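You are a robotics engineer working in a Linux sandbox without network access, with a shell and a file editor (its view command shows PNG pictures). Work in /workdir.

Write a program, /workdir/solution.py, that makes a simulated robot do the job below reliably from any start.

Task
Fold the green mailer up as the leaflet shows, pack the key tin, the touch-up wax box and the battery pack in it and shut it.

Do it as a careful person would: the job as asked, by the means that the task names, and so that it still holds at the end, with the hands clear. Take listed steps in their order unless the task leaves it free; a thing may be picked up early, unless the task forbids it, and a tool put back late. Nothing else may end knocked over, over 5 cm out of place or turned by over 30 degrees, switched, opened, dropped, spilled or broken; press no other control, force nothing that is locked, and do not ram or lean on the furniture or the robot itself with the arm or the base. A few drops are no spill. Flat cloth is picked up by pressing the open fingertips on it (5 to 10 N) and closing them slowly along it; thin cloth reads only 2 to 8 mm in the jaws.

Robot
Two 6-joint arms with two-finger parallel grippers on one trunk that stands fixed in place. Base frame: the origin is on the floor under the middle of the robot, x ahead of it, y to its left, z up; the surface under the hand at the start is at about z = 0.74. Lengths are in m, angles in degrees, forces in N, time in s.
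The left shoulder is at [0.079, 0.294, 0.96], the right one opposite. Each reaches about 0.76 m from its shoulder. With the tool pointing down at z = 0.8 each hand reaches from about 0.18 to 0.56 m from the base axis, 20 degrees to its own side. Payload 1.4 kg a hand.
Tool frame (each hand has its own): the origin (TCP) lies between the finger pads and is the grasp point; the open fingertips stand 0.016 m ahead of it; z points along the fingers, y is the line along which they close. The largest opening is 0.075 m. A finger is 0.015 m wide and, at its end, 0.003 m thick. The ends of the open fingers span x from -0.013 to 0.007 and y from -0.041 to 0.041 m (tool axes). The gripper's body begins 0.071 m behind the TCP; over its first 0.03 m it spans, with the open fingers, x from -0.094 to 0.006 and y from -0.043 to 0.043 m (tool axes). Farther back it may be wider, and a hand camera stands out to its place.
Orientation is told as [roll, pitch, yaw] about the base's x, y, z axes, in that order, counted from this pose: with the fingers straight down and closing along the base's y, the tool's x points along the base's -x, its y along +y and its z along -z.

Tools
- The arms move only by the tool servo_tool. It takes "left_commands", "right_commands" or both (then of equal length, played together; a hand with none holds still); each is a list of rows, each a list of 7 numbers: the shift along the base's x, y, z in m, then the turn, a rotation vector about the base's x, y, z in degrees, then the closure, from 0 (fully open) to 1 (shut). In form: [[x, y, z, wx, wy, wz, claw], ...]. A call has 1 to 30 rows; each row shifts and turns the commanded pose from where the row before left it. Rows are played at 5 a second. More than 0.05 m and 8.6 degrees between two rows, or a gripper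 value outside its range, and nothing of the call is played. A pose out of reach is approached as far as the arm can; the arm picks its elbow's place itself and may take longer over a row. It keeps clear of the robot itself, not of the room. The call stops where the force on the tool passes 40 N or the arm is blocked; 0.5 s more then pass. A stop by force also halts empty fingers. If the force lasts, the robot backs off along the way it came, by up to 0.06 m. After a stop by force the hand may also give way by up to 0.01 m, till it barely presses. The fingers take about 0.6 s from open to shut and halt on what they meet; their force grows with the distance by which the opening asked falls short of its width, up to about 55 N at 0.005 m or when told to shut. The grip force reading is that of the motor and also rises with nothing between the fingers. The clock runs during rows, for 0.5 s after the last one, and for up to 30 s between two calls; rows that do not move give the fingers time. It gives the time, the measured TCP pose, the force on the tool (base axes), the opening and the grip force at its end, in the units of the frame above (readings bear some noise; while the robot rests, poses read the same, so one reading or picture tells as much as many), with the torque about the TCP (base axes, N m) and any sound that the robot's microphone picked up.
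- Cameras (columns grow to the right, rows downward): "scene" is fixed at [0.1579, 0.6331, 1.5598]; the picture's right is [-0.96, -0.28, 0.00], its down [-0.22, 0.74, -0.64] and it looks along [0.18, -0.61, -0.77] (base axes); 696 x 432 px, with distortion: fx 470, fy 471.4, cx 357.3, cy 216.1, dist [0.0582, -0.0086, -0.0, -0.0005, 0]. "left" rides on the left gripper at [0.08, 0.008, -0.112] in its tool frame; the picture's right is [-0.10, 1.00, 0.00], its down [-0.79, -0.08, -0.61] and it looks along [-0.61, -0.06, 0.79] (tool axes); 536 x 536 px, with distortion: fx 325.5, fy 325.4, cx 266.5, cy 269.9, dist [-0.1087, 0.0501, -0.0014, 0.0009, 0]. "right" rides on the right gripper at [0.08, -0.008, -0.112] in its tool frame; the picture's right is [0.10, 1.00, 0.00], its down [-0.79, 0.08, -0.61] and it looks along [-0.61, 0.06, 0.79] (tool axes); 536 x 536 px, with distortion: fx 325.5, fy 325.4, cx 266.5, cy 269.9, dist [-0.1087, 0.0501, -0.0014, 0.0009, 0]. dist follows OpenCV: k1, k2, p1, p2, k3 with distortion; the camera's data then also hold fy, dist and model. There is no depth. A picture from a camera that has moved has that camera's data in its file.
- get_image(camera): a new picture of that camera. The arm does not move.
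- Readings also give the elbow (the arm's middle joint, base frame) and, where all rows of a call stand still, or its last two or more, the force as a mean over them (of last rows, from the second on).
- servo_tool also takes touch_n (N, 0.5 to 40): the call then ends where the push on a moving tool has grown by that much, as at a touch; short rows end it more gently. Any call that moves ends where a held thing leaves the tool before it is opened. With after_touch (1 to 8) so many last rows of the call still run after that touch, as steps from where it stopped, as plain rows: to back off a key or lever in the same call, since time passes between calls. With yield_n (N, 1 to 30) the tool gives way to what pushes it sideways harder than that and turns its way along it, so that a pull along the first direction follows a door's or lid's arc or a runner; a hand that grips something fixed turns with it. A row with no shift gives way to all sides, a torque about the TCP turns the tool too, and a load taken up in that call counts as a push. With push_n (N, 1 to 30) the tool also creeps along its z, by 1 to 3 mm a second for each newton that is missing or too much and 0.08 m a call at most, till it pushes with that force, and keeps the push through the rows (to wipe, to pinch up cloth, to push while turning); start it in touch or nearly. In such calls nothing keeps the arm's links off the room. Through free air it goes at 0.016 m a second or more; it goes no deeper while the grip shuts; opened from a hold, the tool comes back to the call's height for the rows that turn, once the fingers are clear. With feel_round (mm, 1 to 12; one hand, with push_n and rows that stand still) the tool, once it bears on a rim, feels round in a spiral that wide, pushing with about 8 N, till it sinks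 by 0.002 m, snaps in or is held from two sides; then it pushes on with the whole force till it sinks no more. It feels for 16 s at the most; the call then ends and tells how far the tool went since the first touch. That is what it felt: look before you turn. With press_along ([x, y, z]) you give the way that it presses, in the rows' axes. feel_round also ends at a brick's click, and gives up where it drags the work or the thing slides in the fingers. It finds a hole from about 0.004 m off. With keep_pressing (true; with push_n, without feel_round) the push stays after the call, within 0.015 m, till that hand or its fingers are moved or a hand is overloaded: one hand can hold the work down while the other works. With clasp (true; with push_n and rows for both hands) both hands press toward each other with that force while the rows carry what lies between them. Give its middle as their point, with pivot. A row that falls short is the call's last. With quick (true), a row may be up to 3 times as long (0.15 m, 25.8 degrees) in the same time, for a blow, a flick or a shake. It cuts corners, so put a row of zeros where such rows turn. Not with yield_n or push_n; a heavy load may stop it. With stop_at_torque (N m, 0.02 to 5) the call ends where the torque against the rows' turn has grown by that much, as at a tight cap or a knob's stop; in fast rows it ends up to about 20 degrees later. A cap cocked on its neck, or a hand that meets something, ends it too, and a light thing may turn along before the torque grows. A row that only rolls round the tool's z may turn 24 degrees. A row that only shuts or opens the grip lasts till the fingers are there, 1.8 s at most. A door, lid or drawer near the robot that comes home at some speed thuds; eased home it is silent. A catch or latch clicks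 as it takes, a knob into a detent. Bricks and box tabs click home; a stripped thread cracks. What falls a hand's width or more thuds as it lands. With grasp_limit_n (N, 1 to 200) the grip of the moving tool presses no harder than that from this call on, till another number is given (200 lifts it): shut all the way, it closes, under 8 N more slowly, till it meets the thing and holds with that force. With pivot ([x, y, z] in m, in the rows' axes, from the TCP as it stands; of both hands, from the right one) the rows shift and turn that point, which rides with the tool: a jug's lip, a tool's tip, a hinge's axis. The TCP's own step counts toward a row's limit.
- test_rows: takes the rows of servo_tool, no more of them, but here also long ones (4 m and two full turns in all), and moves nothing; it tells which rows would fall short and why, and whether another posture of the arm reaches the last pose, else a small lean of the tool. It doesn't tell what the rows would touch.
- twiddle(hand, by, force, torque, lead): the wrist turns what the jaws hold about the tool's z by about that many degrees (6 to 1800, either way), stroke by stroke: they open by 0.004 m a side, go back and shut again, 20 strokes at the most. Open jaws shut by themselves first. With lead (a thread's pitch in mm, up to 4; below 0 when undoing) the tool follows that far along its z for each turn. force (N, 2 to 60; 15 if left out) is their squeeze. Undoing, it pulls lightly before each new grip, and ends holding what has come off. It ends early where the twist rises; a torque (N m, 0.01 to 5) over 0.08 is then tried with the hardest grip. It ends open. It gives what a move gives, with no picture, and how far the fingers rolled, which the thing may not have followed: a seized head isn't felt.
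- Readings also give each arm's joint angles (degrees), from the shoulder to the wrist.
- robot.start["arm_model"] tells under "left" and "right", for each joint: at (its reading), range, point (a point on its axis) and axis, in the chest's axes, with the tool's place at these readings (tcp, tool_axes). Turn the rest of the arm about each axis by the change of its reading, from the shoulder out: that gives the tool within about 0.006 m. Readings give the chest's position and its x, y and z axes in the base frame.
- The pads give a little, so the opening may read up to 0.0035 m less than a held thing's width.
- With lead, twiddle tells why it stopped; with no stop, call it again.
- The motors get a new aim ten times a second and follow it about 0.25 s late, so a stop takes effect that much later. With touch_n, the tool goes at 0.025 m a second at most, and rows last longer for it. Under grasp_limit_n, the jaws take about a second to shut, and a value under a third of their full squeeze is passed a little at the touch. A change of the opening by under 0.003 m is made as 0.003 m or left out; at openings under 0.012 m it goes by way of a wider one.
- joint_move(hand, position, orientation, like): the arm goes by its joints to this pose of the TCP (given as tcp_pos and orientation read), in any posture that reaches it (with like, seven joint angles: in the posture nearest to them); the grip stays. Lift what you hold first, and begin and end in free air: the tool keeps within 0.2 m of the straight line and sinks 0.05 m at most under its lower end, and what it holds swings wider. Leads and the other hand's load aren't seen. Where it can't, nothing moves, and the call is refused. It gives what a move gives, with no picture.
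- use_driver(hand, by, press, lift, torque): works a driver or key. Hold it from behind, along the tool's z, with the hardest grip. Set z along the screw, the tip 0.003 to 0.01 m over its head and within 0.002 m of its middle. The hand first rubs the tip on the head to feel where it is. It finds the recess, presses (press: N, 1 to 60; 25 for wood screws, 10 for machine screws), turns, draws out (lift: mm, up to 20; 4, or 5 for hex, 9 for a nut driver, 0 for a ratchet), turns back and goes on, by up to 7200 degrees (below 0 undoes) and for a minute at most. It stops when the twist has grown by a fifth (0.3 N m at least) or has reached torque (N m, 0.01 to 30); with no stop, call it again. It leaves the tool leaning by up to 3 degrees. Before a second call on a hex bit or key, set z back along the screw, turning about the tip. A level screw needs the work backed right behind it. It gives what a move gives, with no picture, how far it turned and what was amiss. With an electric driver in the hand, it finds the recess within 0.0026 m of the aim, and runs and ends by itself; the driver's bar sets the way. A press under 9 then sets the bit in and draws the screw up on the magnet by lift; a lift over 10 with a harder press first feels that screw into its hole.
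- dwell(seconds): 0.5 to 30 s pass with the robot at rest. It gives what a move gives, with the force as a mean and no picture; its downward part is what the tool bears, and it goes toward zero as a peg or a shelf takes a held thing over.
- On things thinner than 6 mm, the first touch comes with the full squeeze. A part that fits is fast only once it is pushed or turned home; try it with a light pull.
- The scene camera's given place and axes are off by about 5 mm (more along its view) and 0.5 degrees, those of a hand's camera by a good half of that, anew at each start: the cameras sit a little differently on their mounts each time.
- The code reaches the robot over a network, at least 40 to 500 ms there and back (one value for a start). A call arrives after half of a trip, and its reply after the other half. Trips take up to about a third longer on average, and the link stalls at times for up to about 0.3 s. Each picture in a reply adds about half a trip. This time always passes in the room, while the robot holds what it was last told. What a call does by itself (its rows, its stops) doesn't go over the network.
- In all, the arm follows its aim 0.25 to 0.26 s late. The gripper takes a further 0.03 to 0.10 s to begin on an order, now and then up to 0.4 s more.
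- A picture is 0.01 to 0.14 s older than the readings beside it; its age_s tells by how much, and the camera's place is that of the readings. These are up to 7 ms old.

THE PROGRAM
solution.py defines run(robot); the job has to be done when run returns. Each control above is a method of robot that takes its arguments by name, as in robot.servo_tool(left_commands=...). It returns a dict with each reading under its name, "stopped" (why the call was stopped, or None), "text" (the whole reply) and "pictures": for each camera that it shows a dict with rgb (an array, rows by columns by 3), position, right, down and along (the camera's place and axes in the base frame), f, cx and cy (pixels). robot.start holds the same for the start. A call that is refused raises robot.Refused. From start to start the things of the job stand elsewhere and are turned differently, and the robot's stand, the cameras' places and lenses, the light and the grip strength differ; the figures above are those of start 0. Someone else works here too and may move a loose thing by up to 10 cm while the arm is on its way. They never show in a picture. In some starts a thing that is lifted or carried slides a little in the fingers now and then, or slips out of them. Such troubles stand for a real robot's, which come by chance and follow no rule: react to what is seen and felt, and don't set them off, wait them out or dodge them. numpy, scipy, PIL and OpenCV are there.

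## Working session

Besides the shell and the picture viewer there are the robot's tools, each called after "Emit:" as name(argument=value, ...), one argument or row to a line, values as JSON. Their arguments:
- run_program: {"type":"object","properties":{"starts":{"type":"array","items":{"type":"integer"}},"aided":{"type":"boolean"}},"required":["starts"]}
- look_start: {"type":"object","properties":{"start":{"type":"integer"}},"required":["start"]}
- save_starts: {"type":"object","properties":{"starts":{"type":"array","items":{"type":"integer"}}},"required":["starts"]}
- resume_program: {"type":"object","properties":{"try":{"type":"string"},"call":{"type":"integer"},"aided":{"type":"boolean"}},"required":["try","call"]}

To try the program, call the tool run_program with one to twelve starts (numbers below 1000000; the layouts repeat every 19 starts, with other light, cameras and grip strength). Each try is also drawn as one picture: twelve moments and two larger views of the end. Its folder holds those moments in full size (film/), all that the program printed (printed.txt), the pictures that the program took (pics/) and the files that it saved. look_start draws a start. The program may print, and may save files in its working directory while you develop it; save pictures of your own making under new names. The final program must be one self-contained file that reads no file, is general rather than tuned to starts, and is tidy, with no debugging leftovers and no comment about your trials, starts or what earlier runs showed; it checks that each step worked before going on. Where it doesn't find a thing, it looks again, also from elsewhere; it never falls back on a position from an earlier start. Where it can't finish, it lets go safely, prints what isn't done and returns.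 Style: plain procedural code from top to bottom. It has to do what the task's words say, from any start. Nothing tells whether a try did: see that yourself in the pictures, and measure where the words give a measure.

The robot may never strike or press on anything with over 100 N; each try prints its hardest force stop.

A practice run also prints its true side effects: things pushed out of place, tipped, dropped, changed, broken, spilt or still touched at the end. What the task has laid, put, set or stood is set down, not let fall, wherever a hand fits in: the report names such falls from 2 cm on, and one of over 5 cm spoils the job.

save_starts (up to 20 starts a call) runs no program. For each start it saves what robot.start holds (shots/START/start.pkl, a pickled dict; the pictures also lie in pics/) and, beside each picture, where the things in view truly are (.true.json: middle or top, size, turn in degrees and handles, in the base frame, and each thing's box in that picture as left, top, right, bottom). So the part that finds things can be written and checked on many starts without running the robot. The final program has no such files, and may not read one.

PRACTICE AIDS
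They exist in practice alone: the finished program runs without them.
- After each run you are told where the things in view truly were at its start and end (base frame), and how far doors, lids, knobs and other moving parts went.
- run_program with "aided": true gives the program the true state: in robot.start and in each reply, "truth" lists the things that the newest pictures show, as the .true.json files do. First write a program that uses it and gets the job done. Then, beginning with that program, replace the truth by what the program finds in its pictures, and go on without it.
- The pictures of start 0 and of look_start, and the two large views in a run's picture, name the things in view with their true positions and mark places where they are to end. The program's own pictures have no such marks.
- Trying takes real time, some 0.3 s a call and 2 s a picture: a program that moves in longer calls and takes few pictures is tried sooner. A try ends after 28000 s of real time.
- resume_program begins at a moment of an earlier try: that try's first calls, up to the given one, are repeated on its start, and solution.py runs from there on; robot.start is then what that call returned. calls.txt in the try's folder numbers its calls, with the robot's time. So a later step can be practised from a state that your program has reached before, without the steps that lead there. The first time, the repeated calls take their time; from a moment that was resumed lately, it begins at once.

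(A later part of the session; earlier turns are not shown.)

```bash
cd /workdir/src; cat b_model.py d_motion.py
```

```text
# ---------------------------------------------------------------- the mailer

CARD = 2.8
HALF_CARD = CARD / 2


def cut_out():
    """Each panel as its parent, a point and the direction of its hinge, and its outline in the flat blank.
    The base counts as hinged to the table at the blank's front edge, about which the blank is tilted once."""
    def mirrored(points):
        return [(x, -y) for x, y in points[::-1]]

    def whole(points):
        return points + mirrored(points)

    panels = {
        "base": (None, (-121.8, 0), (0, -1), whole([(-59, 98.3), (59, 98.3)])),
        "front": ("base", (-59, 0), (0, 1), whole([(-121.8, 10), (-121.8, 95.1), (-59, 95.1)])),
        "back": ("base", (59, 0), (0, -1), whole([(59, 95.1), (119.5, 95.1), (122.1, 88)])),
        "lid": ("back", (122.1, 0), (0, -1), whole([(122.1, 87.2), (236.3, 87.2)])),
        "flap": ("lid", (236.3, 0), (0, -1),
                 whole([(236.3, 82.5), (273, 82.5), (283, 79.5), (290.2, 71.7), (293, 62)]))}
    ear = [(63, 95.1), (63, 147), (66, 150), (104, 150), (117.7, 124), (119.7, 95.1)]
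    wing = [(123.5, 87.2), (129, 105), (141, 120), (157, 132.3), (173, 141.1), (210, 141.1), (228.6, 87.2)]
    for h, s in SIDE.items():
        for name, parent, outline in (
                ("front ear", "front", [(-x, y) for x, y in ear[::-1]]),
                ("back ear", "back", ear),
                ("outer", "base", [(-59.5, 98.3), (-59.5, 161.4), (59.5, 161.4), (59.5, 98.3)]),
                ("top", h + " outer", [(-56, 161.4), (-55.6, 168.2), (55.6, 168.2), (56, 161.4)]),
                ("inner", h + " top", [(-55.6, 168.2), (-52.5, 229.6), (52.5, 229.6), (55.6, 168.2)]),
                ("wing", "lid", wing)):
            panels[h + " " + name] = (parent, (0, s * outline[0][1]), (s, 0), outline if s > 0 else mirrored(outline))
    return panels


PANELS = cut_out()
NAMES = list(PANELS)
OUTLINES = [np.array(PANELS[name][3], float) for name in NAMES]


def lineage(name):
    return [] if name is None else [name] + lineage(PANELS[name][0])


CARRIES = np.array([[a in lineage(b) for b in NAMES] for a in NAMES])


def inside(points, outline, margin=0.0):
    """Which points lie within a convex outline, by at least the margin."""
    sides = np.roll(outline, -1, 0) - outline
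    sides = sides / np.linalg.norm(sides, axis=1)[:, None]
    d = points[..., None, :] - outline
    return (d[..., 0] * sides[:, 1] - d[..., 1] * sides[:, 0] >= margin).all(-1)


def outline_marks():
    """Points along all outlines: place, outward direction, panel, and the hinge they lie on (0 on a cut edge)."""
    marks = []
    for i, outline in enumerate(OUTLINES):
        for a, b in zip(outline, np.roll(outline, -1, 0)):
            length = np.linalg.norm(b - a)
            count = int((length - 3) / 4)
            for k in range(count):
                t = (b - a) / length
                p, out = a + t * (1.5 + (length - 3) * (k + 0.5) / count), vec(-t[1], t[0])
                beyond = [j for j, other in enumerate(OUTLINES) if j != i and inside(p + out, other)]
                notch = p[0] < -120 and abs(p[1]) < 10
                tab = abs(p[1]) > 229 and 18 < abs(p[0]) < 42
                if not (notch or tab):
                    marks.append((*p, *out, i, max(i, beyond[0]) if beyond else 0))
    marks = np.array(marks)
    return marks[:, :2], marks[:, 2:4], marks[:, 4].astype(int), marks[:, 5].astype(int)


MARK_AT, MARK_OUT, MARK_PANEL, MARK_HINGE = outline_marks()

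# The estimate holds the mailer's place, its hinge angles and the errors of the arms and the cameras.
PLACE = np.arange(3)
HINGES = 3 + np.arange(len(NAMES))
ANGLE = dict(zip(NAMES, HINGES))
OFFSET = {"left": 20 + np.arange(6), "right": 26 + np.arange(6)}
SAG = {"left": 32 + np.arange(6), "right": 38 + np.arange(6)}
MOUNT = {"left": 44 + np.arange(6), "right": 50 + np.arange(6), "scene": 56 + np.arange(6)}
SAG_SPREAD = vec(0.25, 0.3, 0.35, 0.5, 0.4, 0.5)


def begin_estimate():
    spread = np.full(62, 0.15)
    spread[PLACE], spread[ANGLE["base"]] = (20, 20, 5), 0
    for h in HANDS:
        spread[OFFSET[h]] = 1, 0.8, 1, 2.5, 1.4, 2
        spread[SAG[h]] = SAG_SPREAD
        spread[MOUNT[h]] = 0.25, 0.25, 0.25, 2, 2, 2
    spread[MOUNT["scene"]] = 0.4, 0.4, 0.4, 4, 4, 6
    S.x, S.cov = np.zeros(len(spread)), np.diag(spread ** 2)
    S.seen_at = {h: np.zeros(6) for h in HANDS}


def angle(name):
    return S.x[ANGLE[name]]


def expect(name, value, spread):
    i = ANGLE[name]
    S.x[i] = value
    S.cov[i, :] = S.cov[:, i] = 0
    S.cov[i, i] = spread ** 2


def may_have_moved(shift, yaw):
    S.cov[PLACE, PLACE] += vec(shift, shift, yaw) ** 2


def may_have_bent(spread, *names):
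    i = [ANGLE[name] for name in names]
    S.cov[i, i] += spread ** 2


def near(goal, shift, yaw):
    return np.linalg.norm(S.x[:2] - goal[:2]) < shift and abs(S.x[2] - goal[2]) < yaw


def unsure_hinges(spread):
    return np.flatnonzero(S.cov[HINGES, HINGES] > spread ** 2)


def mailer_frame(x=None):
    x = S.x if x is None else x
    return vec(x[0], x[1], TABLE), rz(x[2])


def in_mailer_frame(points):
    origin, axes = mailer_frame()
    return (points - origin) @ axes


def panel_frames(x):
    """Origin and axes of each panel's mid-plane in the base frame, for points given as in the flat blank."""
    origin, R = mailer_frame(x)
    frames, table = {}, (origin + [0, 0, HALF_CARD], R)
    for name, (parent, point, axis, _) in PANELS.items():
        t, R = frames.get(parent, table)
        fold, point = turn(vec(*axis, 0) * x[ANGLE[name]]), vec(*point, 0)
        frames[name] = t + R @ (point - fold @ point), R @ fold
    return frames


def on_panel(name, point, angles=None):
    """Where a point of a panel is in the mailer's frame, with some of the hinges set to other angles."""
    x = S.x.copy()
    x[PLACE] = 0
    for hinge, value in (angles or {}).items():
        x[ANGLE[hinge]] = value
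    t, R = panel_frames(x)[name]
    return t + R @ np.asarray(point, float) - [0, 0, TABLE]


def card_points(x, spacing, panels=CARRIES[0]):
    """Points spread evenly over these panels, in the base frame."""
    grid = block(np.arange(-118, 293, spacing), np.arange(-226 // spacing + 1, 226 // spacing + 1) * spacing, (0,))
    return np.vstack([t + grid[inside(grid[:, :2], outline)] @ R.T
                      for (t, R), outline, use in zip(panel_frames(x).values(), OUTLINES, panels) if use])


# ---------------------------------------------------------------- moving

STIFFNESS = vec(5200, 5200, 4000, 330, 300, 170)


def begin(robot):
    S.robot, S.reply = robot, robot.start
    S.aim = {h: read_pose(robot.start, h) for h in HANDS}
    S.gap = {h: OPENING for h in HANDS}
    S.clicks, S.carried, S.pressed_home = 0, None, False
    begin_estimate()


def pad(sign, gap):
    """The end of one finger's pad, in the tool's frame."""
    return vec(0, sign * gap / 2, 16)


def at(point, R, tip=TIP):
    """The TCP pose that puts a point of the tool at a point of the mailer's frame."""
    origin, axes = mailer_frame()
    return origin + axes @ (np.asarray(point, float) - R @ tip), axes @ R


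def pushing(h, point, R, force, tip=TIP):
    """The pose to ask of the soft joints, so that the tool stands at the point and pushes with this force."""
    p, R = at(point, R, tip)
    q, spare = arm_angles(h, p, R)
    if spare < -3:
        raise Trouble("a place is out of the %s hand's reach" % h)
    _, _, points, axes = arm_chain(h, q)
    return arm_pose(h, q + np.cross(axes, p + R @ tip - points) @ mailer_frame()[1] @ force / STIFFNESS)


def reached(h, p, R):
    """Where the tool truly is when it reads this pose."""
    q = arm_angles(h, p, R)[0]
    return arm_pose(h, q + joint_error(h, q))


def true_pose(h):
    return reached(h, *read_pose(S.reply, h))


def tip_place(h, tip=TIP):
    """Where a point of the tool is, in the mailer's frame."""
    p, R = true_pose(h)
    return in_mailer_frame(p + R @ tip)


def aim_for(h, pose):
    q = arm_angles(h, *pose)[0]
    q, spare = arm_angles(h, *arm_pose(h, q - joint_error(h, q)))
    if spare < 0.5 or arm_angles(h, *pose)[1] < -3:
        raise Trouble("a place is out of the %s hand's reach" % h)
    return arm_pose(h, q)


def ease(h, pose, gap=OPENING):
    """How far a pose is from the end of the arm's range, and from the plate on the robot's chest."""
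    q, spare = arm_angles(h, *pose)
    points = np.vstack(arm_parts(h, q, gap)[:5])
    plate = np.hypot(np.maximum(points[:, 0] - 165, 0), np.maximum(np.abs(points[:, 2] - 822) - 23, 0)).min()
    return min(spare, plate - 22)


def leaned(h, pose, tip=TIP):
    """The pose with the tool leaning about its tip, as far as the arm needs to reach there with ease."""
    p, R = pose
    point = p + R @ tip
    axis = unit(np.cross(point - [60, 300 * SIDE[h], 0], [0, 0, 1]))
    for lean in range(0, 70, 3):
        tilted = turn(axis * lean) @ R
        if arm_angles(h, point - tilted @ tip, tilted)[1] > 9:
            return point - tilted @ tip, tilted
    return pose


def line(h, poses, step=30.0):
    """Rows along straight lines through the poses. A pose may carry the jaws' gap as a third item."""
    rows = [(*S.aim[h], S.gap[h])]
    for pose in poses:
        rows += steps(rows[-1], (*aim_for(h, pose[:2]), pose[2] if len(pose) > 2 else rows[-1][2]), step)
    return rows[1:]


def arc(h, poses, gap=None):
    """Rows along which all joints turn evenly from pose to pose. The jaws shut at once, but open late."""
    angles, path = [arm_angles(h, *pose)[0] for pose in [S.aim[h]] + [aim_for(h, pose) for pose in poses]], []
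    for q0, q1 in zip(angles, angles[1:]):
        fine = [arm_pose(h, q0 + (q1 - q0) * k / 8) for k in range(9)]
        count = int(8 * max(max(np.linalg.norm(a[0] - b[0]) / 40, np.linalg.norm(turn_of(a[1] @ b[1].T)) / 8)
                            for a, b in zip(fine, fine[1:]))) + 1
        path += [arm_pose(h, q0 + (q1 - q0) * k / count) for k in range(1, count + 1)]
    gap = S.gap[h] if gap is None else gap
    return [(*pose, gap if 2 * k >= len(path) else min(gap, S.gap[h])) for k, pose in enumerate(path, 1)]


def clearances(h, rows):
    """About how far the hand and the arm are from the standing parts of the mailer, at each of these true poses."""
    frames = list(panel_frames(S.x).values())
    card = np.vstack([card_points(S.x, 16)] + [t + MARK_AT[MARK_PANEL == i][::2] @ R[:, :2].T for i, (t, R) in enumerate(frames)])
    card, room = card[card[:, 2] > TABLE + 12], []
    for p, R, gap in rows:
        hulls = [ConvexHull(part).equations for part in arm_parts(h, arm_angles(h, p, R)[0], gap)[:7]]
        room.append(min((card @ faces[:, :3].T + faces[:, 3]).max(1).min(initial=99) for faces in hulls))
    return np.array(room)


def free_way(h, pose, gap=None):
    """Rows through free air to the pose, by a detour where the direct way would come too near the mailer."""
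    ways = []
    for detour in ([], [rest_pose(h)], [far_pose(h)]):
        rows = arc(h, detour + [pose], gap)
        room = clearances(h, [(*reached(h, p, R), width) for p, R, width in rows])
        nearness = (np.maximum(22 - room, 0) ** 2).sum() / 20
        ways.append((len(rows) + nearness, rows))
        if nearness < 2:
            break
    return min(ways, key=lambda way: way[0])[1]


def steps(start, end, step=45.0, swivel=8.0):
    """Rows along the straight line between two poses with their gaps."""
    (p0, R0, gap0), (p1, R1, gap1) = start, end
    w = turn_of(R1 @ R0.T)
    count = int(max(np.linalg.norm(p1 - p0) / step, np.linalg.norm(w) / swivel)) + 1
    return [(p0 + (p1 - p0) * k, turn(w * k) @ R0, gap0 + (gap1 - gap0) * k) for k in np.arange(1, count + 1) / count]


def play(paths, **options):
    """Plays rows for one hand or both. Tells whether all of them were played. Card that slips between the
    jaws stops a call like a lost thing; unless a thing is carried, the rows then go on."""
    while any(paths.values()):
        count, commands = min(30, max(len(rows) for rows in paths.values())), {}
        for h, rows in paths.items():
            commands[h + "_commands"] = []
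            for p1, R1, gap in (rows + [rows[-1]] * count)[:count]:
                p0, R0 = S.aim[h]
                row = [*(p1 - p0) / 1000, *turn_of(R1 @ R0.T), np.clip(1 - gap / OPENING, 0, 1)]
                commands[h + "_commands"].append([float(value) for value in row])
                S.aim[h], S.gap[h] = (p1, R1), gap
        S.reply = S.robot.servo_tool(**commands, **options)
        stop = S.reply["stopped"] or ""
        S.clicks += str(S.reply.get("heard")).count("click")
        if stop or any("out of reach" in key for key in S.reply):
            for h in HANDS if "force" in stop else paths:
                S.aim[h] = read_pose(S.reply, h)
            if "left the tool" not in stop or S.carried:
                return False
            row = re.search(r"row (\d+)", stop)
            done = int(row.group(1)) - 1 if row else count - 1
            paths = {h: rows[min(done, len(rows) - 1):] for h, rows in paths.items()}
            paths = {h: steps((*S.aim[h], rows[0][2]), rows[0]) + rows[1:] for h, rows in paths.items()}
        elif all(len(rows) <= count for rows in paths.values()):
            break
        else:
            paths = {h: rows[min(count, len(rows) - 1):] for h, rows in paths.items()}
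    return True


def move(paths, **options):
    if not play(paths, **options):
        raise Trouble("a hand was stopped on its way")


def glide(h, poses, step=30.0):
    move({h: line(h, poses, step)})


def push(h, poses, step):
    """Like glide, where a stop by force is no harm. Tells whether the hand got to the end."""
    return play({h: line(h, poses, step)})


def travel(poses, gap=None, **options):
    """Moves through free air. A hand that is stopped or falls short tries once more; if the other hand is in its
    way and idle, that one makes room first."""
    for near_enough in (9, 22):
        play({h: free_way(h, pose, gap) for h, pose in poses.items()}, **options)
        if all(np.linalg.norm(read_pose(S.reply, h)[0] - aim_for(h, pose)[0]) < near_enough for h, pose in poses.items()):
            return
        S.aim.update({h: read_pose(S.reply, h) for h in poses})
        for h in HANDS:
            if h not in poses and "other arm" in S.reply["text"] and S.gap[h] == OPENING and tip_place(h)[2] > 120:
                play({h: free_way(h, far_pose(h))})
    raise Trouble("a hand was stopped on its way")


def swing(h, pose, gap=None):
    travel({h: pose}, gap, grasp_limit_n=200)


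def set_gap(h, gap, **options):
    play({h: [(*S.aim[h], gap)]}, **options)


def sided(h, R):
    """A pose of the left hand, as it is for the left hand or mirrored for the right one."""
    mirror = np.diag([1.0, SIDE[h], 1.0])
    return mirror @ R @ mirror


def far_pose(h):
    """A pose in which the arm leaves the scene camera a free view."""
    return (vec(225, 530, 990), rz(25) @ DOWN) if h == "left" else (vec(290, -420, 960), rz(10) @ DOWN)


def rest_pose(h, back=0.0):
    """A pose above the mailer from which the hand's camera sees all of it; drawn back, it also stands lower."""
    x = max(np.clip(S.x[0] - 45, 300, 400) - 0.7 * back, 262)
    return vec(x, np.clip(S.x[1], -100, 100) + 125 * SIDE[h], 990 - back), sided(h, rz(-30) @ ry(-15 - back / 5) @ DOWN)
```

```bash
cd /workdir/src; cat f_fold.py
```

```text
# ---------------------------------------------------------------- folding

PALM = vec(6, 0, -71)


def spot(h, x, y, z):
    """A point for the left hand, as it is for the left hand or mirrored for the right one."""
    return vec(x, y * SIDE[h], z)


def slide(h, points, R, tip=TIP, step=30.0):
    glide(h, [at(point, R, tip) for point in points], step)


def hover(h, point, R):
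    """Brings the shut fingers over a point of the mailer. Gives the tool axes, leaned as far as the arm needs."""
    R = mailer_frame()[1].T @ leaned(h, at(point, R))[1]
    swing(h, at(point + vec(-30, 0, 95), R), 0)
    return R


def press(h, point, R, force):
    point = vec(*point[:2], CARD + 3)
    glide(h, [at(point + vec(-14, 0, 37), R), at(point + 9 * UP, R)]
          + [pushing(h, point, R, -UP * force * k) for k in (0, 0.15, 0.4, 0.7, 1)], 20)
    say(h)
    if tip_place(h)[2] > 22:
        raise Trouble("the %s hand could not press the mailer down" % h)
    may_have_moved(3, 1)


def hold(h, point, R, force=22.0):
    """Presses the mailer onto the table with the shut fingers."""
    R = hover(h, point, R)
    confirm(h)
    press(h, point, R, force)
    return R


def ease_off(h, *shifts):
    """Takes the push off the tool and moves it on by these shifts in the mailer's frame."""
    p, R = true_pose(h)
    glide(h, [(p, R)] + [(p + mailer_frame()[1] @ shift, R) for shift in shifts], 20)


def back_out(h, distance=90.0):
    p, R = true_pose(h)
    glide(h, [(p + 2 * UP, R), (p + 10 * UP - distance * R[:, 2], R)], 25)


def slide_blank(goal):
    """Slides the flat blank to the goal under the fingers of both hands, which lean the way that they go."""
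    start, force = S.x[PLACE].copy(), 10
    points = {h: spot(h, np.clip(365 - (start[0] + goal[0]) / 2, -40, 95), 80, CARD + 3) for h in HANDS}
    ways = {h: unit(np.diff(placed(points[h][None], np.array([start, goal])), axis=0)[0, 0]) for h in HANDS}
    axes = {h: hold(h, points[h], turn(9 * np.cross(UP, ways[h] @ rz(start[2]))) @ upright(h, 0, 4), force) for h in HANDS}

    def pose(h, ahead=0):
        return pushing(h, points[h] + ahead, axes[h], force * (0.55 * ways[h] @ mailer_frame()[1] - UP))

    poses = {h: [] for h in HANDS}
    for k in np.linspace(0, 1, 9)[1:]:
        S.x[PLACE] = start + (goal - start) * k
        for h in HANDS:
            poses[h].append(pose(h))
    if play({h: line(h, poses[h], 60) for h in HANDS}):
        say('left'); say('right')
        play({h: line(h, [pose(h, np.clip(points[h] - tip_place(h), -20, 20) * [1, 1, 0])], 5) for h in HANDS})
    say('left'); say('right')
    left, right = (tip_place(h) - points[h] for h in HANDS)
    S.x[PLACE] += *(mailer_frame()[1] @ (left + right) / 2)[:2], (right - left)[0] / 160 / RAD
    move({h: line(h, [true_pose(h), (true_pose(h)[0] + 70 * UP, true_pose(h)[1])]) for h in HANDS})
    may_have_moved(15, 5)


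def pry(h, edge, out, length, R, finger, top, preload=25.0, gap=46.0):
    """Presses one pad against the edge of a flat panel and carries the edge up by friction, which leaves the
    panel standing open a little."""
    tip = pad(finger, gap)
    swing(h, at(edge + 8 * out + 60 * UP, R, tip), gap)
    slide(h, [edge + 8 * out + 14 * UP], R, tip)
    may_have_moved(1.5, 0.5)
    confirm(h)
    slide(h, [edge + 5 * out + 5 * UP, edge + 5 * out - 4 * UP], R, tip, 5)
    say(h, tip)
    slide(h, [edge + out * (5 - (preload + 5) * k / 6) + UP * (k / 2 - 4) for k in range(1, 7)], R, tip)
    say(h, tip)
    path = [edge - out * preload + UP * z for z in np.arange(-0.3, 3.5, 0.7)]
    path += [edge + out * (length * (np.cos(a * RAD) - 1) - preload) + UP * length * np.sin(a * RAD)
             for a in np.linspace(6, top, 13)]
    slide(h, path, R, tip)
    say(h, tip); peek(h)
    ease_off(h, 0.6 * length * out - 0.1 * length * UP, 0.6 * length * out + 30 * UP)
    may_have_moved(5, 2)


def raise_handle(h):
    """Bends up the inner wall of one side, while the other hand holds the blank next to it."""
    swing(h, far_pose(h))
    hold(OTHER[h], spot(h, 16, 118, 0), sided(h, ry(-5) @ rx(40) @ DOWN), 15)
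    pry(h, spot(h, 0, 229.6, 0), spot(h, 0, 1, 0), 65, sided(h, rx(-16) @ DOWN), SIDE[h], 65)
    expect(h + " top", 2, 2)
    expect(h + " inner", 31, 4)
    back_out(OTHER[h])


def take_handle(h):
    """Stands the inner wall upright between the jaws and grips it."""
    R, outer = sided(h, rx(-25) @ DOWN), pad(SIDE[h], OPENING)
    end = on_panel(h + " inner", spot(h, 0, 229.6, 0))
    start = spot(h, 22, abs(end[1]) + 12, 0)
    swing(h, at(start + 80 * UP, R, outer), OPENING)
    confirm(h)
    slide(h, [start + 8 * UP], R, outer)
    glide(h, [(*at(spot(h, 22, y, z), R, pad(SIDE[h], gap)), gap) for y, z, gap in ((202, 9, 50), (178, 15, 10))], 8)
    set_gap(h, 0, grasp_limit_n=200)
    if S.reply[h + "_finger_gap"] < 0.001:
        raise Trouble("the side wall is not held")


def tilted(point, tilt, pivot=-122.0):
    """A point of the blank, when the blank is tilted up about a line across it."""
    return vec(pivot, 0, 0) + ry(-tilt) @ (point - vec(pivot, 0, 0))


def handle_pose(h, tilt, slope=65):
    """The hand's pose on the handle, for a tilt of the blank and a slope of the handle."""
    R = sided(h, rx(slope - 90) @ DOWN)
    return at(tilted(spot(h, 22, 166.5, 3) - 16 * R[:, 2], tilt), ry(-tilt) @ R)


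def move_by_handle(h, goal, tilt):
    """Slides the mailer to the goal by the gripped wall and tilts its far end up on the way."""
    start, poses = S.x[PLACE].copy(), []
    for k in np.linspace(0.1, 1, 10):
        S.x[PLACE] = start + (goal - start) * k
        poses.append(handle_pose(h, tilt * k ** 0.6))
    glide(h, poses, 12)


def drop_handle(h, tilt):
    p, R = handle_pose(h, tilt, 45)
    glide(h, [(p, R), (p, R, 20), (p - 15 * R[:, 2], R, 40), (p - 80 * R[:, 2], R)], 12)
    expect(h + " top", 2, 2)
    expect(h + " inner", 32, 3)


def lid_axes(h, point, slope):
    """Tool axes with which the flat side of the shut fingers lies under the lid."""
    spin = max(min(slope - 90, 0), -np.interp(point[2], (55, 115), (5, 65)))
    yaw, aside = np.interp(abs(point[1]), (90, 180), (5, 22)), np.interp(slope, (90, 122, 145), (75, 58, 34))
    return sided(h, rz(yaw) @ rx(-aside) @ DOWN @ rz(spin))


def lid_pose(h, point, slope):
    return at(point, lid_axes(h, point, slope))


def polar(h, hinge, slope, radius, y):
    """A point at this slope and distance from a hinge across the blank."""
    return spot(h, hinge + radius * np.cos(slope * RAD), y, HALF_CARD + radius * np.sin(slope * RAD))


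def across(h, back, aside):
    """Tool axes with the jaws closing along the mailer's x, leaning toward the robot and to the hand's side."""
    return sided(h, ry(-back) @ rx(-aside) @ rz(-90) @ DOWN)


def prop_lid(h, goal):
    """Brings the blank to the goal and leaves it tilted, with its lid on the other hand's fingers."""
    o = OTHER[h]
    take_handle(h)
    move_by_handle(h, goal, 39)
    say(h); peek(h)
    if S.reply[h + "_finger_gap"] < 0.001:
        raise Trouble("the side wall is not held")
    swing(o, lid_pose(o, spot(o, 140, 182, 100), 90), 0)
    glide(o, [lid_pose(o, spot(o, x, y, z), 28) for x, y, z in ((142, 175, 72), (148, 68, 72), (135, 68, 115), (128, 68, 140))], 15)
    say(o); peek('scene')
    drop_handle(h, 32)
    S.x[PLACE] += -20, 0, -6 * SIDE[h]
    expect("base", 25, 2.5)
    may_have_moved(12, 4)


def crease_front(h):
    """Holds the front wall down while the other hand lifts all the rest."""
    o = OTHER[h]
    point = spot(h, -84, 30, 0)
    R = hover(h, point, across(h, 14, 12))
    confirm(h)
    expect("base", 0, 0)
    S.x[0] += 8
    press(h, point, R, 22)
    peek(h, 'scene')
    glide(o, [lid_pose(o, polar(o, -59, a, 235, 68), a + 10) for a in range(36, 85, 6)], 15)
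    say(o); peek('scene')
    glide(o, [lid_pose(o, polar(o, -59, a, 235, 68), a + 10) for a in range(78, 29, -6)], 20)
    back_out(h, 80)
    peek('scene')


def crease_moment(angle, rest=0.0):
    """What the crease of the front or back wall takes to be bent to an angle from where it rests, in N mm.
    Far over, the ears bear on the side walls and add to it."""
    return 10.5 * np.clip(angle - rest, 0, 20 + 0.38 * (angle - 20)) + np.interp(angle, (138, 150), (0, 250))


def press_base(h):
    """Presses the tilted base flat, which bends the back wall up over the other hand's fingers."""
    point = spot(h, -16, 45, 0)
    press(h, point, hover(h, point, across(h, 24, 20)), 22)
    may_have_moved(10, 3)
    expect("back", 52, 6)
    expect("front", 36, 4)
    expect("lid", 6, 4)
    expect(OTHER[h] + " wing", 10, 6)


def slope_of(h, hinge, tip=TIP):
    x, _, z = tip_place(h, tip)
    return np.arctan2(z - 7, x - hinge) / RAD


def sweep_lid(h, first, most, last):
    """Pushes the lid over the base from behind, and lets it come back. Far over, the fingers slide down
    to the back wall, which spares the lid's crease."""
    def pose(a, moment):
        radius = np.interp(a, (60, 105, 122, 138), (135, 120, 90, 52))
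        point = polar(h, 59, a + np.interp(a, (118, 138), (3, -6)), radius, 60)
        way = ry(-a) @ vec(-np.interp(a, (110, 125, 139, 147), (0, 0.6, 0.6, 0.3)), 0, 1)
        return pushing(h, point, lid_axes(h, point, a), way * moment / radius)

    done = push(h, [pose(a, crease_moment(a, first - 10)) for a in np.arange(most, first, -4)[::-1]], 14)
    say(h, tag=f'{slope_of(h, 59):.0f}'); peek('scene')
    if done and most > 140 and slope_of(h, 59) < most - 2:
        push(h, [pose(most, crease_moment(most) + 250)], 4)
        say(h, tag=f'{slope_of(h, 59):.0f}'); peek('scene')
    glide(h, [pose(a, 0.6 * crease_moment(a, 0.62 * (most - 20))) for a in np.arange(last, most, 7)[::-1]], 20)


def press_handle(h):
    R = sided(h, rx(-25) @ DOWN)
    glide(h, [pushing(h, spot(h, 22, 166.5, 3) - 16 * R[:, 2], R, -UP * force) for force in (0, 8, 16, 24)], 12)


def start_back(h, goal):
    """Bends the back wall half way up, and leaves the other hand's fingers behind the lid."""
    prop_lid(h, goal + [8, 6 * SIDE[h], 2 * SIDE[h]])
    crease_front(h)
    press_base(h)
    sweep_lid(OTHER[h], angle("back"), 102, 42)
    expect("back", 51, 6)
    expect("lid", 2, 3)
    back_out(h, 80)
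    may_have_moved(3, 1)
    confirm(h)


def fold_back(h, goal, most):
    """Sweeps the lid far over the base with the other hand, so that the back wall springs back to upright."""
    o = OTHER[h]
    if angle("back") < 30:
        start_back(h, goal)
    else:
        if not near(goal, 35, 12):
            take_handle(h)
            move_by_handle(h, goal, 0)
            drop_handle(h, 0)
            survey()
        behind = max(angle("back") - 20, 27)
        swing(o, lid_pose(o, polar(o, 59, behind, 135, 195), 90), 0)
        glide(o, [lid_pose(o, polar(o, 59, behind, 135, 60), behind)], 18)
    take_handle(h)
    press_handle(h)
    say(h); peek(h)
    sweep_lid(o, min(angle("back"), 60), most, 66)
    expect("back", 80, 5)
    expect("lid", 4, 6)
    expect(o + " wing", 3, 4)
    for side in HANDS:
        expect(side + " back ear", -12, 5)
    glide(o, [lid_pose(o, polar(o, 59, 62, 135, 195), 90)], 18)
    swing(o, far_pose(o))
    drop_handle(h, 0)
    may_have_moved(8, 3)


def fold_front(h, force):
    """Sweeps the front wall far over the base, so that it springs back to upright."""
    o, start, R, tip = OTHER[h], angle("front"), across(h, 20, 33), pad(-SIDE[h], 30)

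    def pose(a, moment, away=0.0):
        radius = 44
        point = polar(h, -59, 180 - a, radius, 42) if a > 70 else polar(h, -59, 180 - a, 63, 52) + 19 * R[:, 2]
        normal = vec(np.sin(a * RAD), 0, np.cos(a * RAD))
        return pushing(h, point - normal * HALF_CARD - vec(away, 0, 0), R, normal * moment / radius, tip)

    hold(o, spot(o, 25, 55, 0), across(o, 16, 30), 25)
    p, axes = pose(start, 0, 14)
    swing(h, (p + 60 * UP, axes), 30)
    confirm(h)
    if push(h, [pose(start, 0, 14)] + [pose(a, crease_moment(a, start)) for a in np.linspace(start, 153, 21)], 12):
        say(h, tip, f'{180 - slope_of(h, -59, tip):.0f}'); peek(h)
        push(h, [pose(158, force * 44)], 4)
    expect("front", 80, 5)
    may_have_bent(4, "back")
    for side in HANDS:
        expect(side + " front ear", -20, 5)
    say(h, tip, f'{180 - slope_of(h, -59, tip):.0f}'); peek(h)
    p, axes = pose(72, 0, 6)
    glide(h, [pose(a, 0.6 * crease_moment(a, 90)) for a in np.linspace(145, 80, 8)] + [(p, axes), (p + 60 * UP, axes)], 14)
    may_have_moved(8, 3)
    back_out(o)


def front_grip(h, above=0.0):
    return at(on_panel("front", spot(h, -101 - above, 42, 0)), across(h, np.clip(90 - angle("front"), 5, 22), 25))


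def shift_box(goal):
    """Slides the box to the goal by its standing front wall."""
    h = "left" if ease("left", front_grip("left")) > min(ease("right", front_grip("right")), 12) else "right"
    swing(OTHER[h], far_pose(OTHER[h]))
    swing(h, front_grip(h, 75), 40)
    confirm(h)
    glide(h, [front_grip(h, 45), front_grip(h)], 20)
    set_gap(h, 0, grasp_limit_n=40)
    start, poses = S.x[PLACE].copy(), []
    for k in np.linspace(0, 1, 6):
        S.x[PLACE] = start + (goal - start) * k
        poses.append(front_grip(h))
    glide(h, poses, 12)
    say(h)
    let_go(h, 36, 70)
    may_have_moved(6, 2)


def upright(h, back=25.0, aside=0.0):
    """Tool axes with the jaws closing along the mailer's y, leaning away from the lid and to the hand's side."""
    return sided(h, rx(-aside) @ ry(-back) @ DOWN)


def is_locked(h):
    return angle(h + " outer") > 80


def fold_ears(h, most, enough):
    """Sweeps the two ears of one side far in, so that they spring back to about square. The finger's height
    keeps a loose wall short of upright meanwhile, or the ear would dig into the card below it."""
    loose = not is_locked(OTHER[h])
    for wall, s, back, aside in (("front", -1, 10, 36), ("back", 1, 20 if loose else 26, 51)):
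        ear = "%s %s ear" % (h, wall)
        if angle(ear) >= enough:
            continue

        def pose(e, force, slope, radius=45.0, away=0.0):
            angles = {ear: e, wall: slope}
            point, behind = (on_panel(ear, spot(h, s * 89, 95.1 + radius, -d - away), angles) for d in (7, 8))
            R = across(h, back, np.interp(e, (60, 115), (aside, 33)))
            return pushing(h, vec(*point[:2], max(point[2], 29)), R, (point - behind) * force)

        start, slope = min(angle(ear), 25), angle(wall)
        p, axes = pose(start, 0, slope, 75, 19 + 7 * s)
        swing(h, (p + 50 * UP, axes), 0)
        confirm(h)
        glide(h, [pose(start, 0, slope, 75, 19 + 7 * s), pose(start, 0, slope, 46, 18 + 5 * s)], 14)
        glide(h, [pose(e, np.interp(e - start, (0, 25), (0, 4)), np.interp(e, (20, 80), (87, 80)) if loose else slope)
                  for e in np.linspace(start, most, 15)], 12)
        say(h); peek(h)
        expect(ear, 75, 6)
        if loose:
            expect(wall, 73 - 5 * s, 6)
        p, axes = pose(62, 0, 84, 44, 6)
        glide(h, [pose(e, np.interp(e, (80, most), (0, 3)), 86) for e in np.linspace(most - 12, 72, 6)]
              + [(p, axes), (p + spot(h, -15, 20, 70), axes)], 14)
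        may_have_moved(3, 1)
        peek(h)


def press_ear(h, wall):
    """Grips an ear and presses it down, which stands its wall upright. The jaws follow the ear's own direction,
    or they would turn the whole box."""
    s, ear = 1 if wall == "back" else -1, "%s %s ear" % (h, wall)

    def pose(slope, force, back=0.0):
        R, angles = sided(h, rz(-11 * s)) @ upright(h, 29 + s * (slope - 70) / 2, 4), {wall: slope, ear: 79}
        return pushing(h, on_panel(ear, spot(h, s * 88, 139, 0), angles) - back * R[:, 2], R, -UP * force)

    start = angle(wall)
    glide(h, [(*pose(start, 0, 55), 36), pose(start, 0, 25), pose(start, 0)], 20)
    set_gap(h, 0, grasp_limit_n=30)
    glide(h, [pose(a, force) for a, force in zip(np.linspace(start, 92, 5), (0, 3, 6, 9, 11))], 8)
    say(h); peek(h)


def let_go(h, gap=36.0, distance=50.0):
    p, R = true_pose(h)
    glide(h, [(p, R), (p, R, gap), (p, R), (p + distance * UP, R)], 25)


def roll_pose(h, y, z, roll, gap, inward=0.0, up=0.0):
    R = upright(h, np.interp(y, (100, 180), (42, 24)), roll)
    return (*pushing(h, spot(h, 18, y, z), R, spot(h, 0, -inward, up), pad(-SIDE[h], gap)), gap)


def raise_side(h):
    """Raises a side wall from under its outer crease and turns its inner half loosely over the ears."""
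    swing(h, roll_pose(h, 245, 75, 45, 0)[:2], 0)
    confirm(h)
    glide(h, [roll_pose(h, y, z, 45, 0) for y, z in ((243, 12), (190, 9), (178, 11))], 14)
    glide(h, [roll_pose(h, *row) for row in (
        (170, 30, 45, 0, 1, 1), (157, 51, 42, 0, 1, 1), (143, 67, 40, 20, 1, 1),
        (112, 86, 40, 60), (85, 98, 40, 75), (61, 99, 39, 75), (55, 84, 31, 62), (53, 66, 16, 54), (53, 58, 8, 50))], 8)
    expect(h + " outer", 50, 10)


def squeeze(h, force):
    """Changes the force of a grip. The gripper leaves small changes out, so it may have to open a little first."""
    set_gap(h, 0, grasp_limit_n=force)
    for wider in (4, 5, 6):
        if (S.reply[h + "_grasp_force"] > 22) != (force > 22):
            set_gap(h, S.reply[h + "_finger_gap"] * 1000 + wider)
            set_gap(h, 0, grasp_limit_n=force)


def lock_side(h):
    """Pinches the two halves of a side wall together and presses their ridge down with the gripper's palm,
    till the tabs click into their slots."""
    def palm(force):
        return push(h, [pushing(h, spot(h, -45, 95.5, 66), upright(h, 46), -UP * force, PALM)], 6)

    glide(h, [roll_pose(h, *row) for row in ((55, 48, 0, 46), (62, 38, 0, 39), (74, 31, 0, 28), (82, 28, 0, 22))], 5)
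    say(h); peek(h)
    for forces in ((0, 14, 24, 31, 37), (31, 37, 43), (31, 37, 43), (37, 43, 49)):
        squeeze(h, 200)
        say(h, tag='pinch'); peek(h)
        if S.reply[h + "_finger_gap"] < 0.0065:
            raise Trouble("the side wall has not come round its ears")
        squeeze(h, 7)
        for force in forces:
            if (S.clicks and force > 24) or not palm(force):
                break
            say(h, PALM); peek(h)
        if S.clicks:
            break
        palm(24)
    may_have_moved(4, 2)


def side_grip(h, force=0.0, above=0.0):
    return pushing(h, spot(h, 5, 95, 26 + above), upright(h, 28), -UP * force)


def hold_side(h):
    """Grips a locked side wall and presses it down."""
    swing(h, side_grip(h, above=80), 40)
    confirm(h)
    glide(h, [side_grip(h, above=55), side_grip(h)], 20)
    set_gap(h, 0, grasp_limit_n=40)
    glide(h, [side_grip(h, force) for force in (6, 14)], 10)


def roll_side(h):
    """Rolls a side wall over its ears and locks it. For the first side the other hand stands the end walls
    upright by their other ears; for the second the first side does."""
    o = OTHER[h]
    first = not is_locked(o)
    if first:
        hold(o, spot(o, 0, 40, 0), upright(o, 25, 5))
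    else:
        hold_side(o)
    raise_side(h)
    say(h); peek(h)
    if first:
        back_out(o, 100)
        press_ear(o, "front")
        let_go(o)
        press_ear(o, "back")
    lock_side(h)
    let_go(o, 36, 70)
    let_go(h, 36, 70)
```

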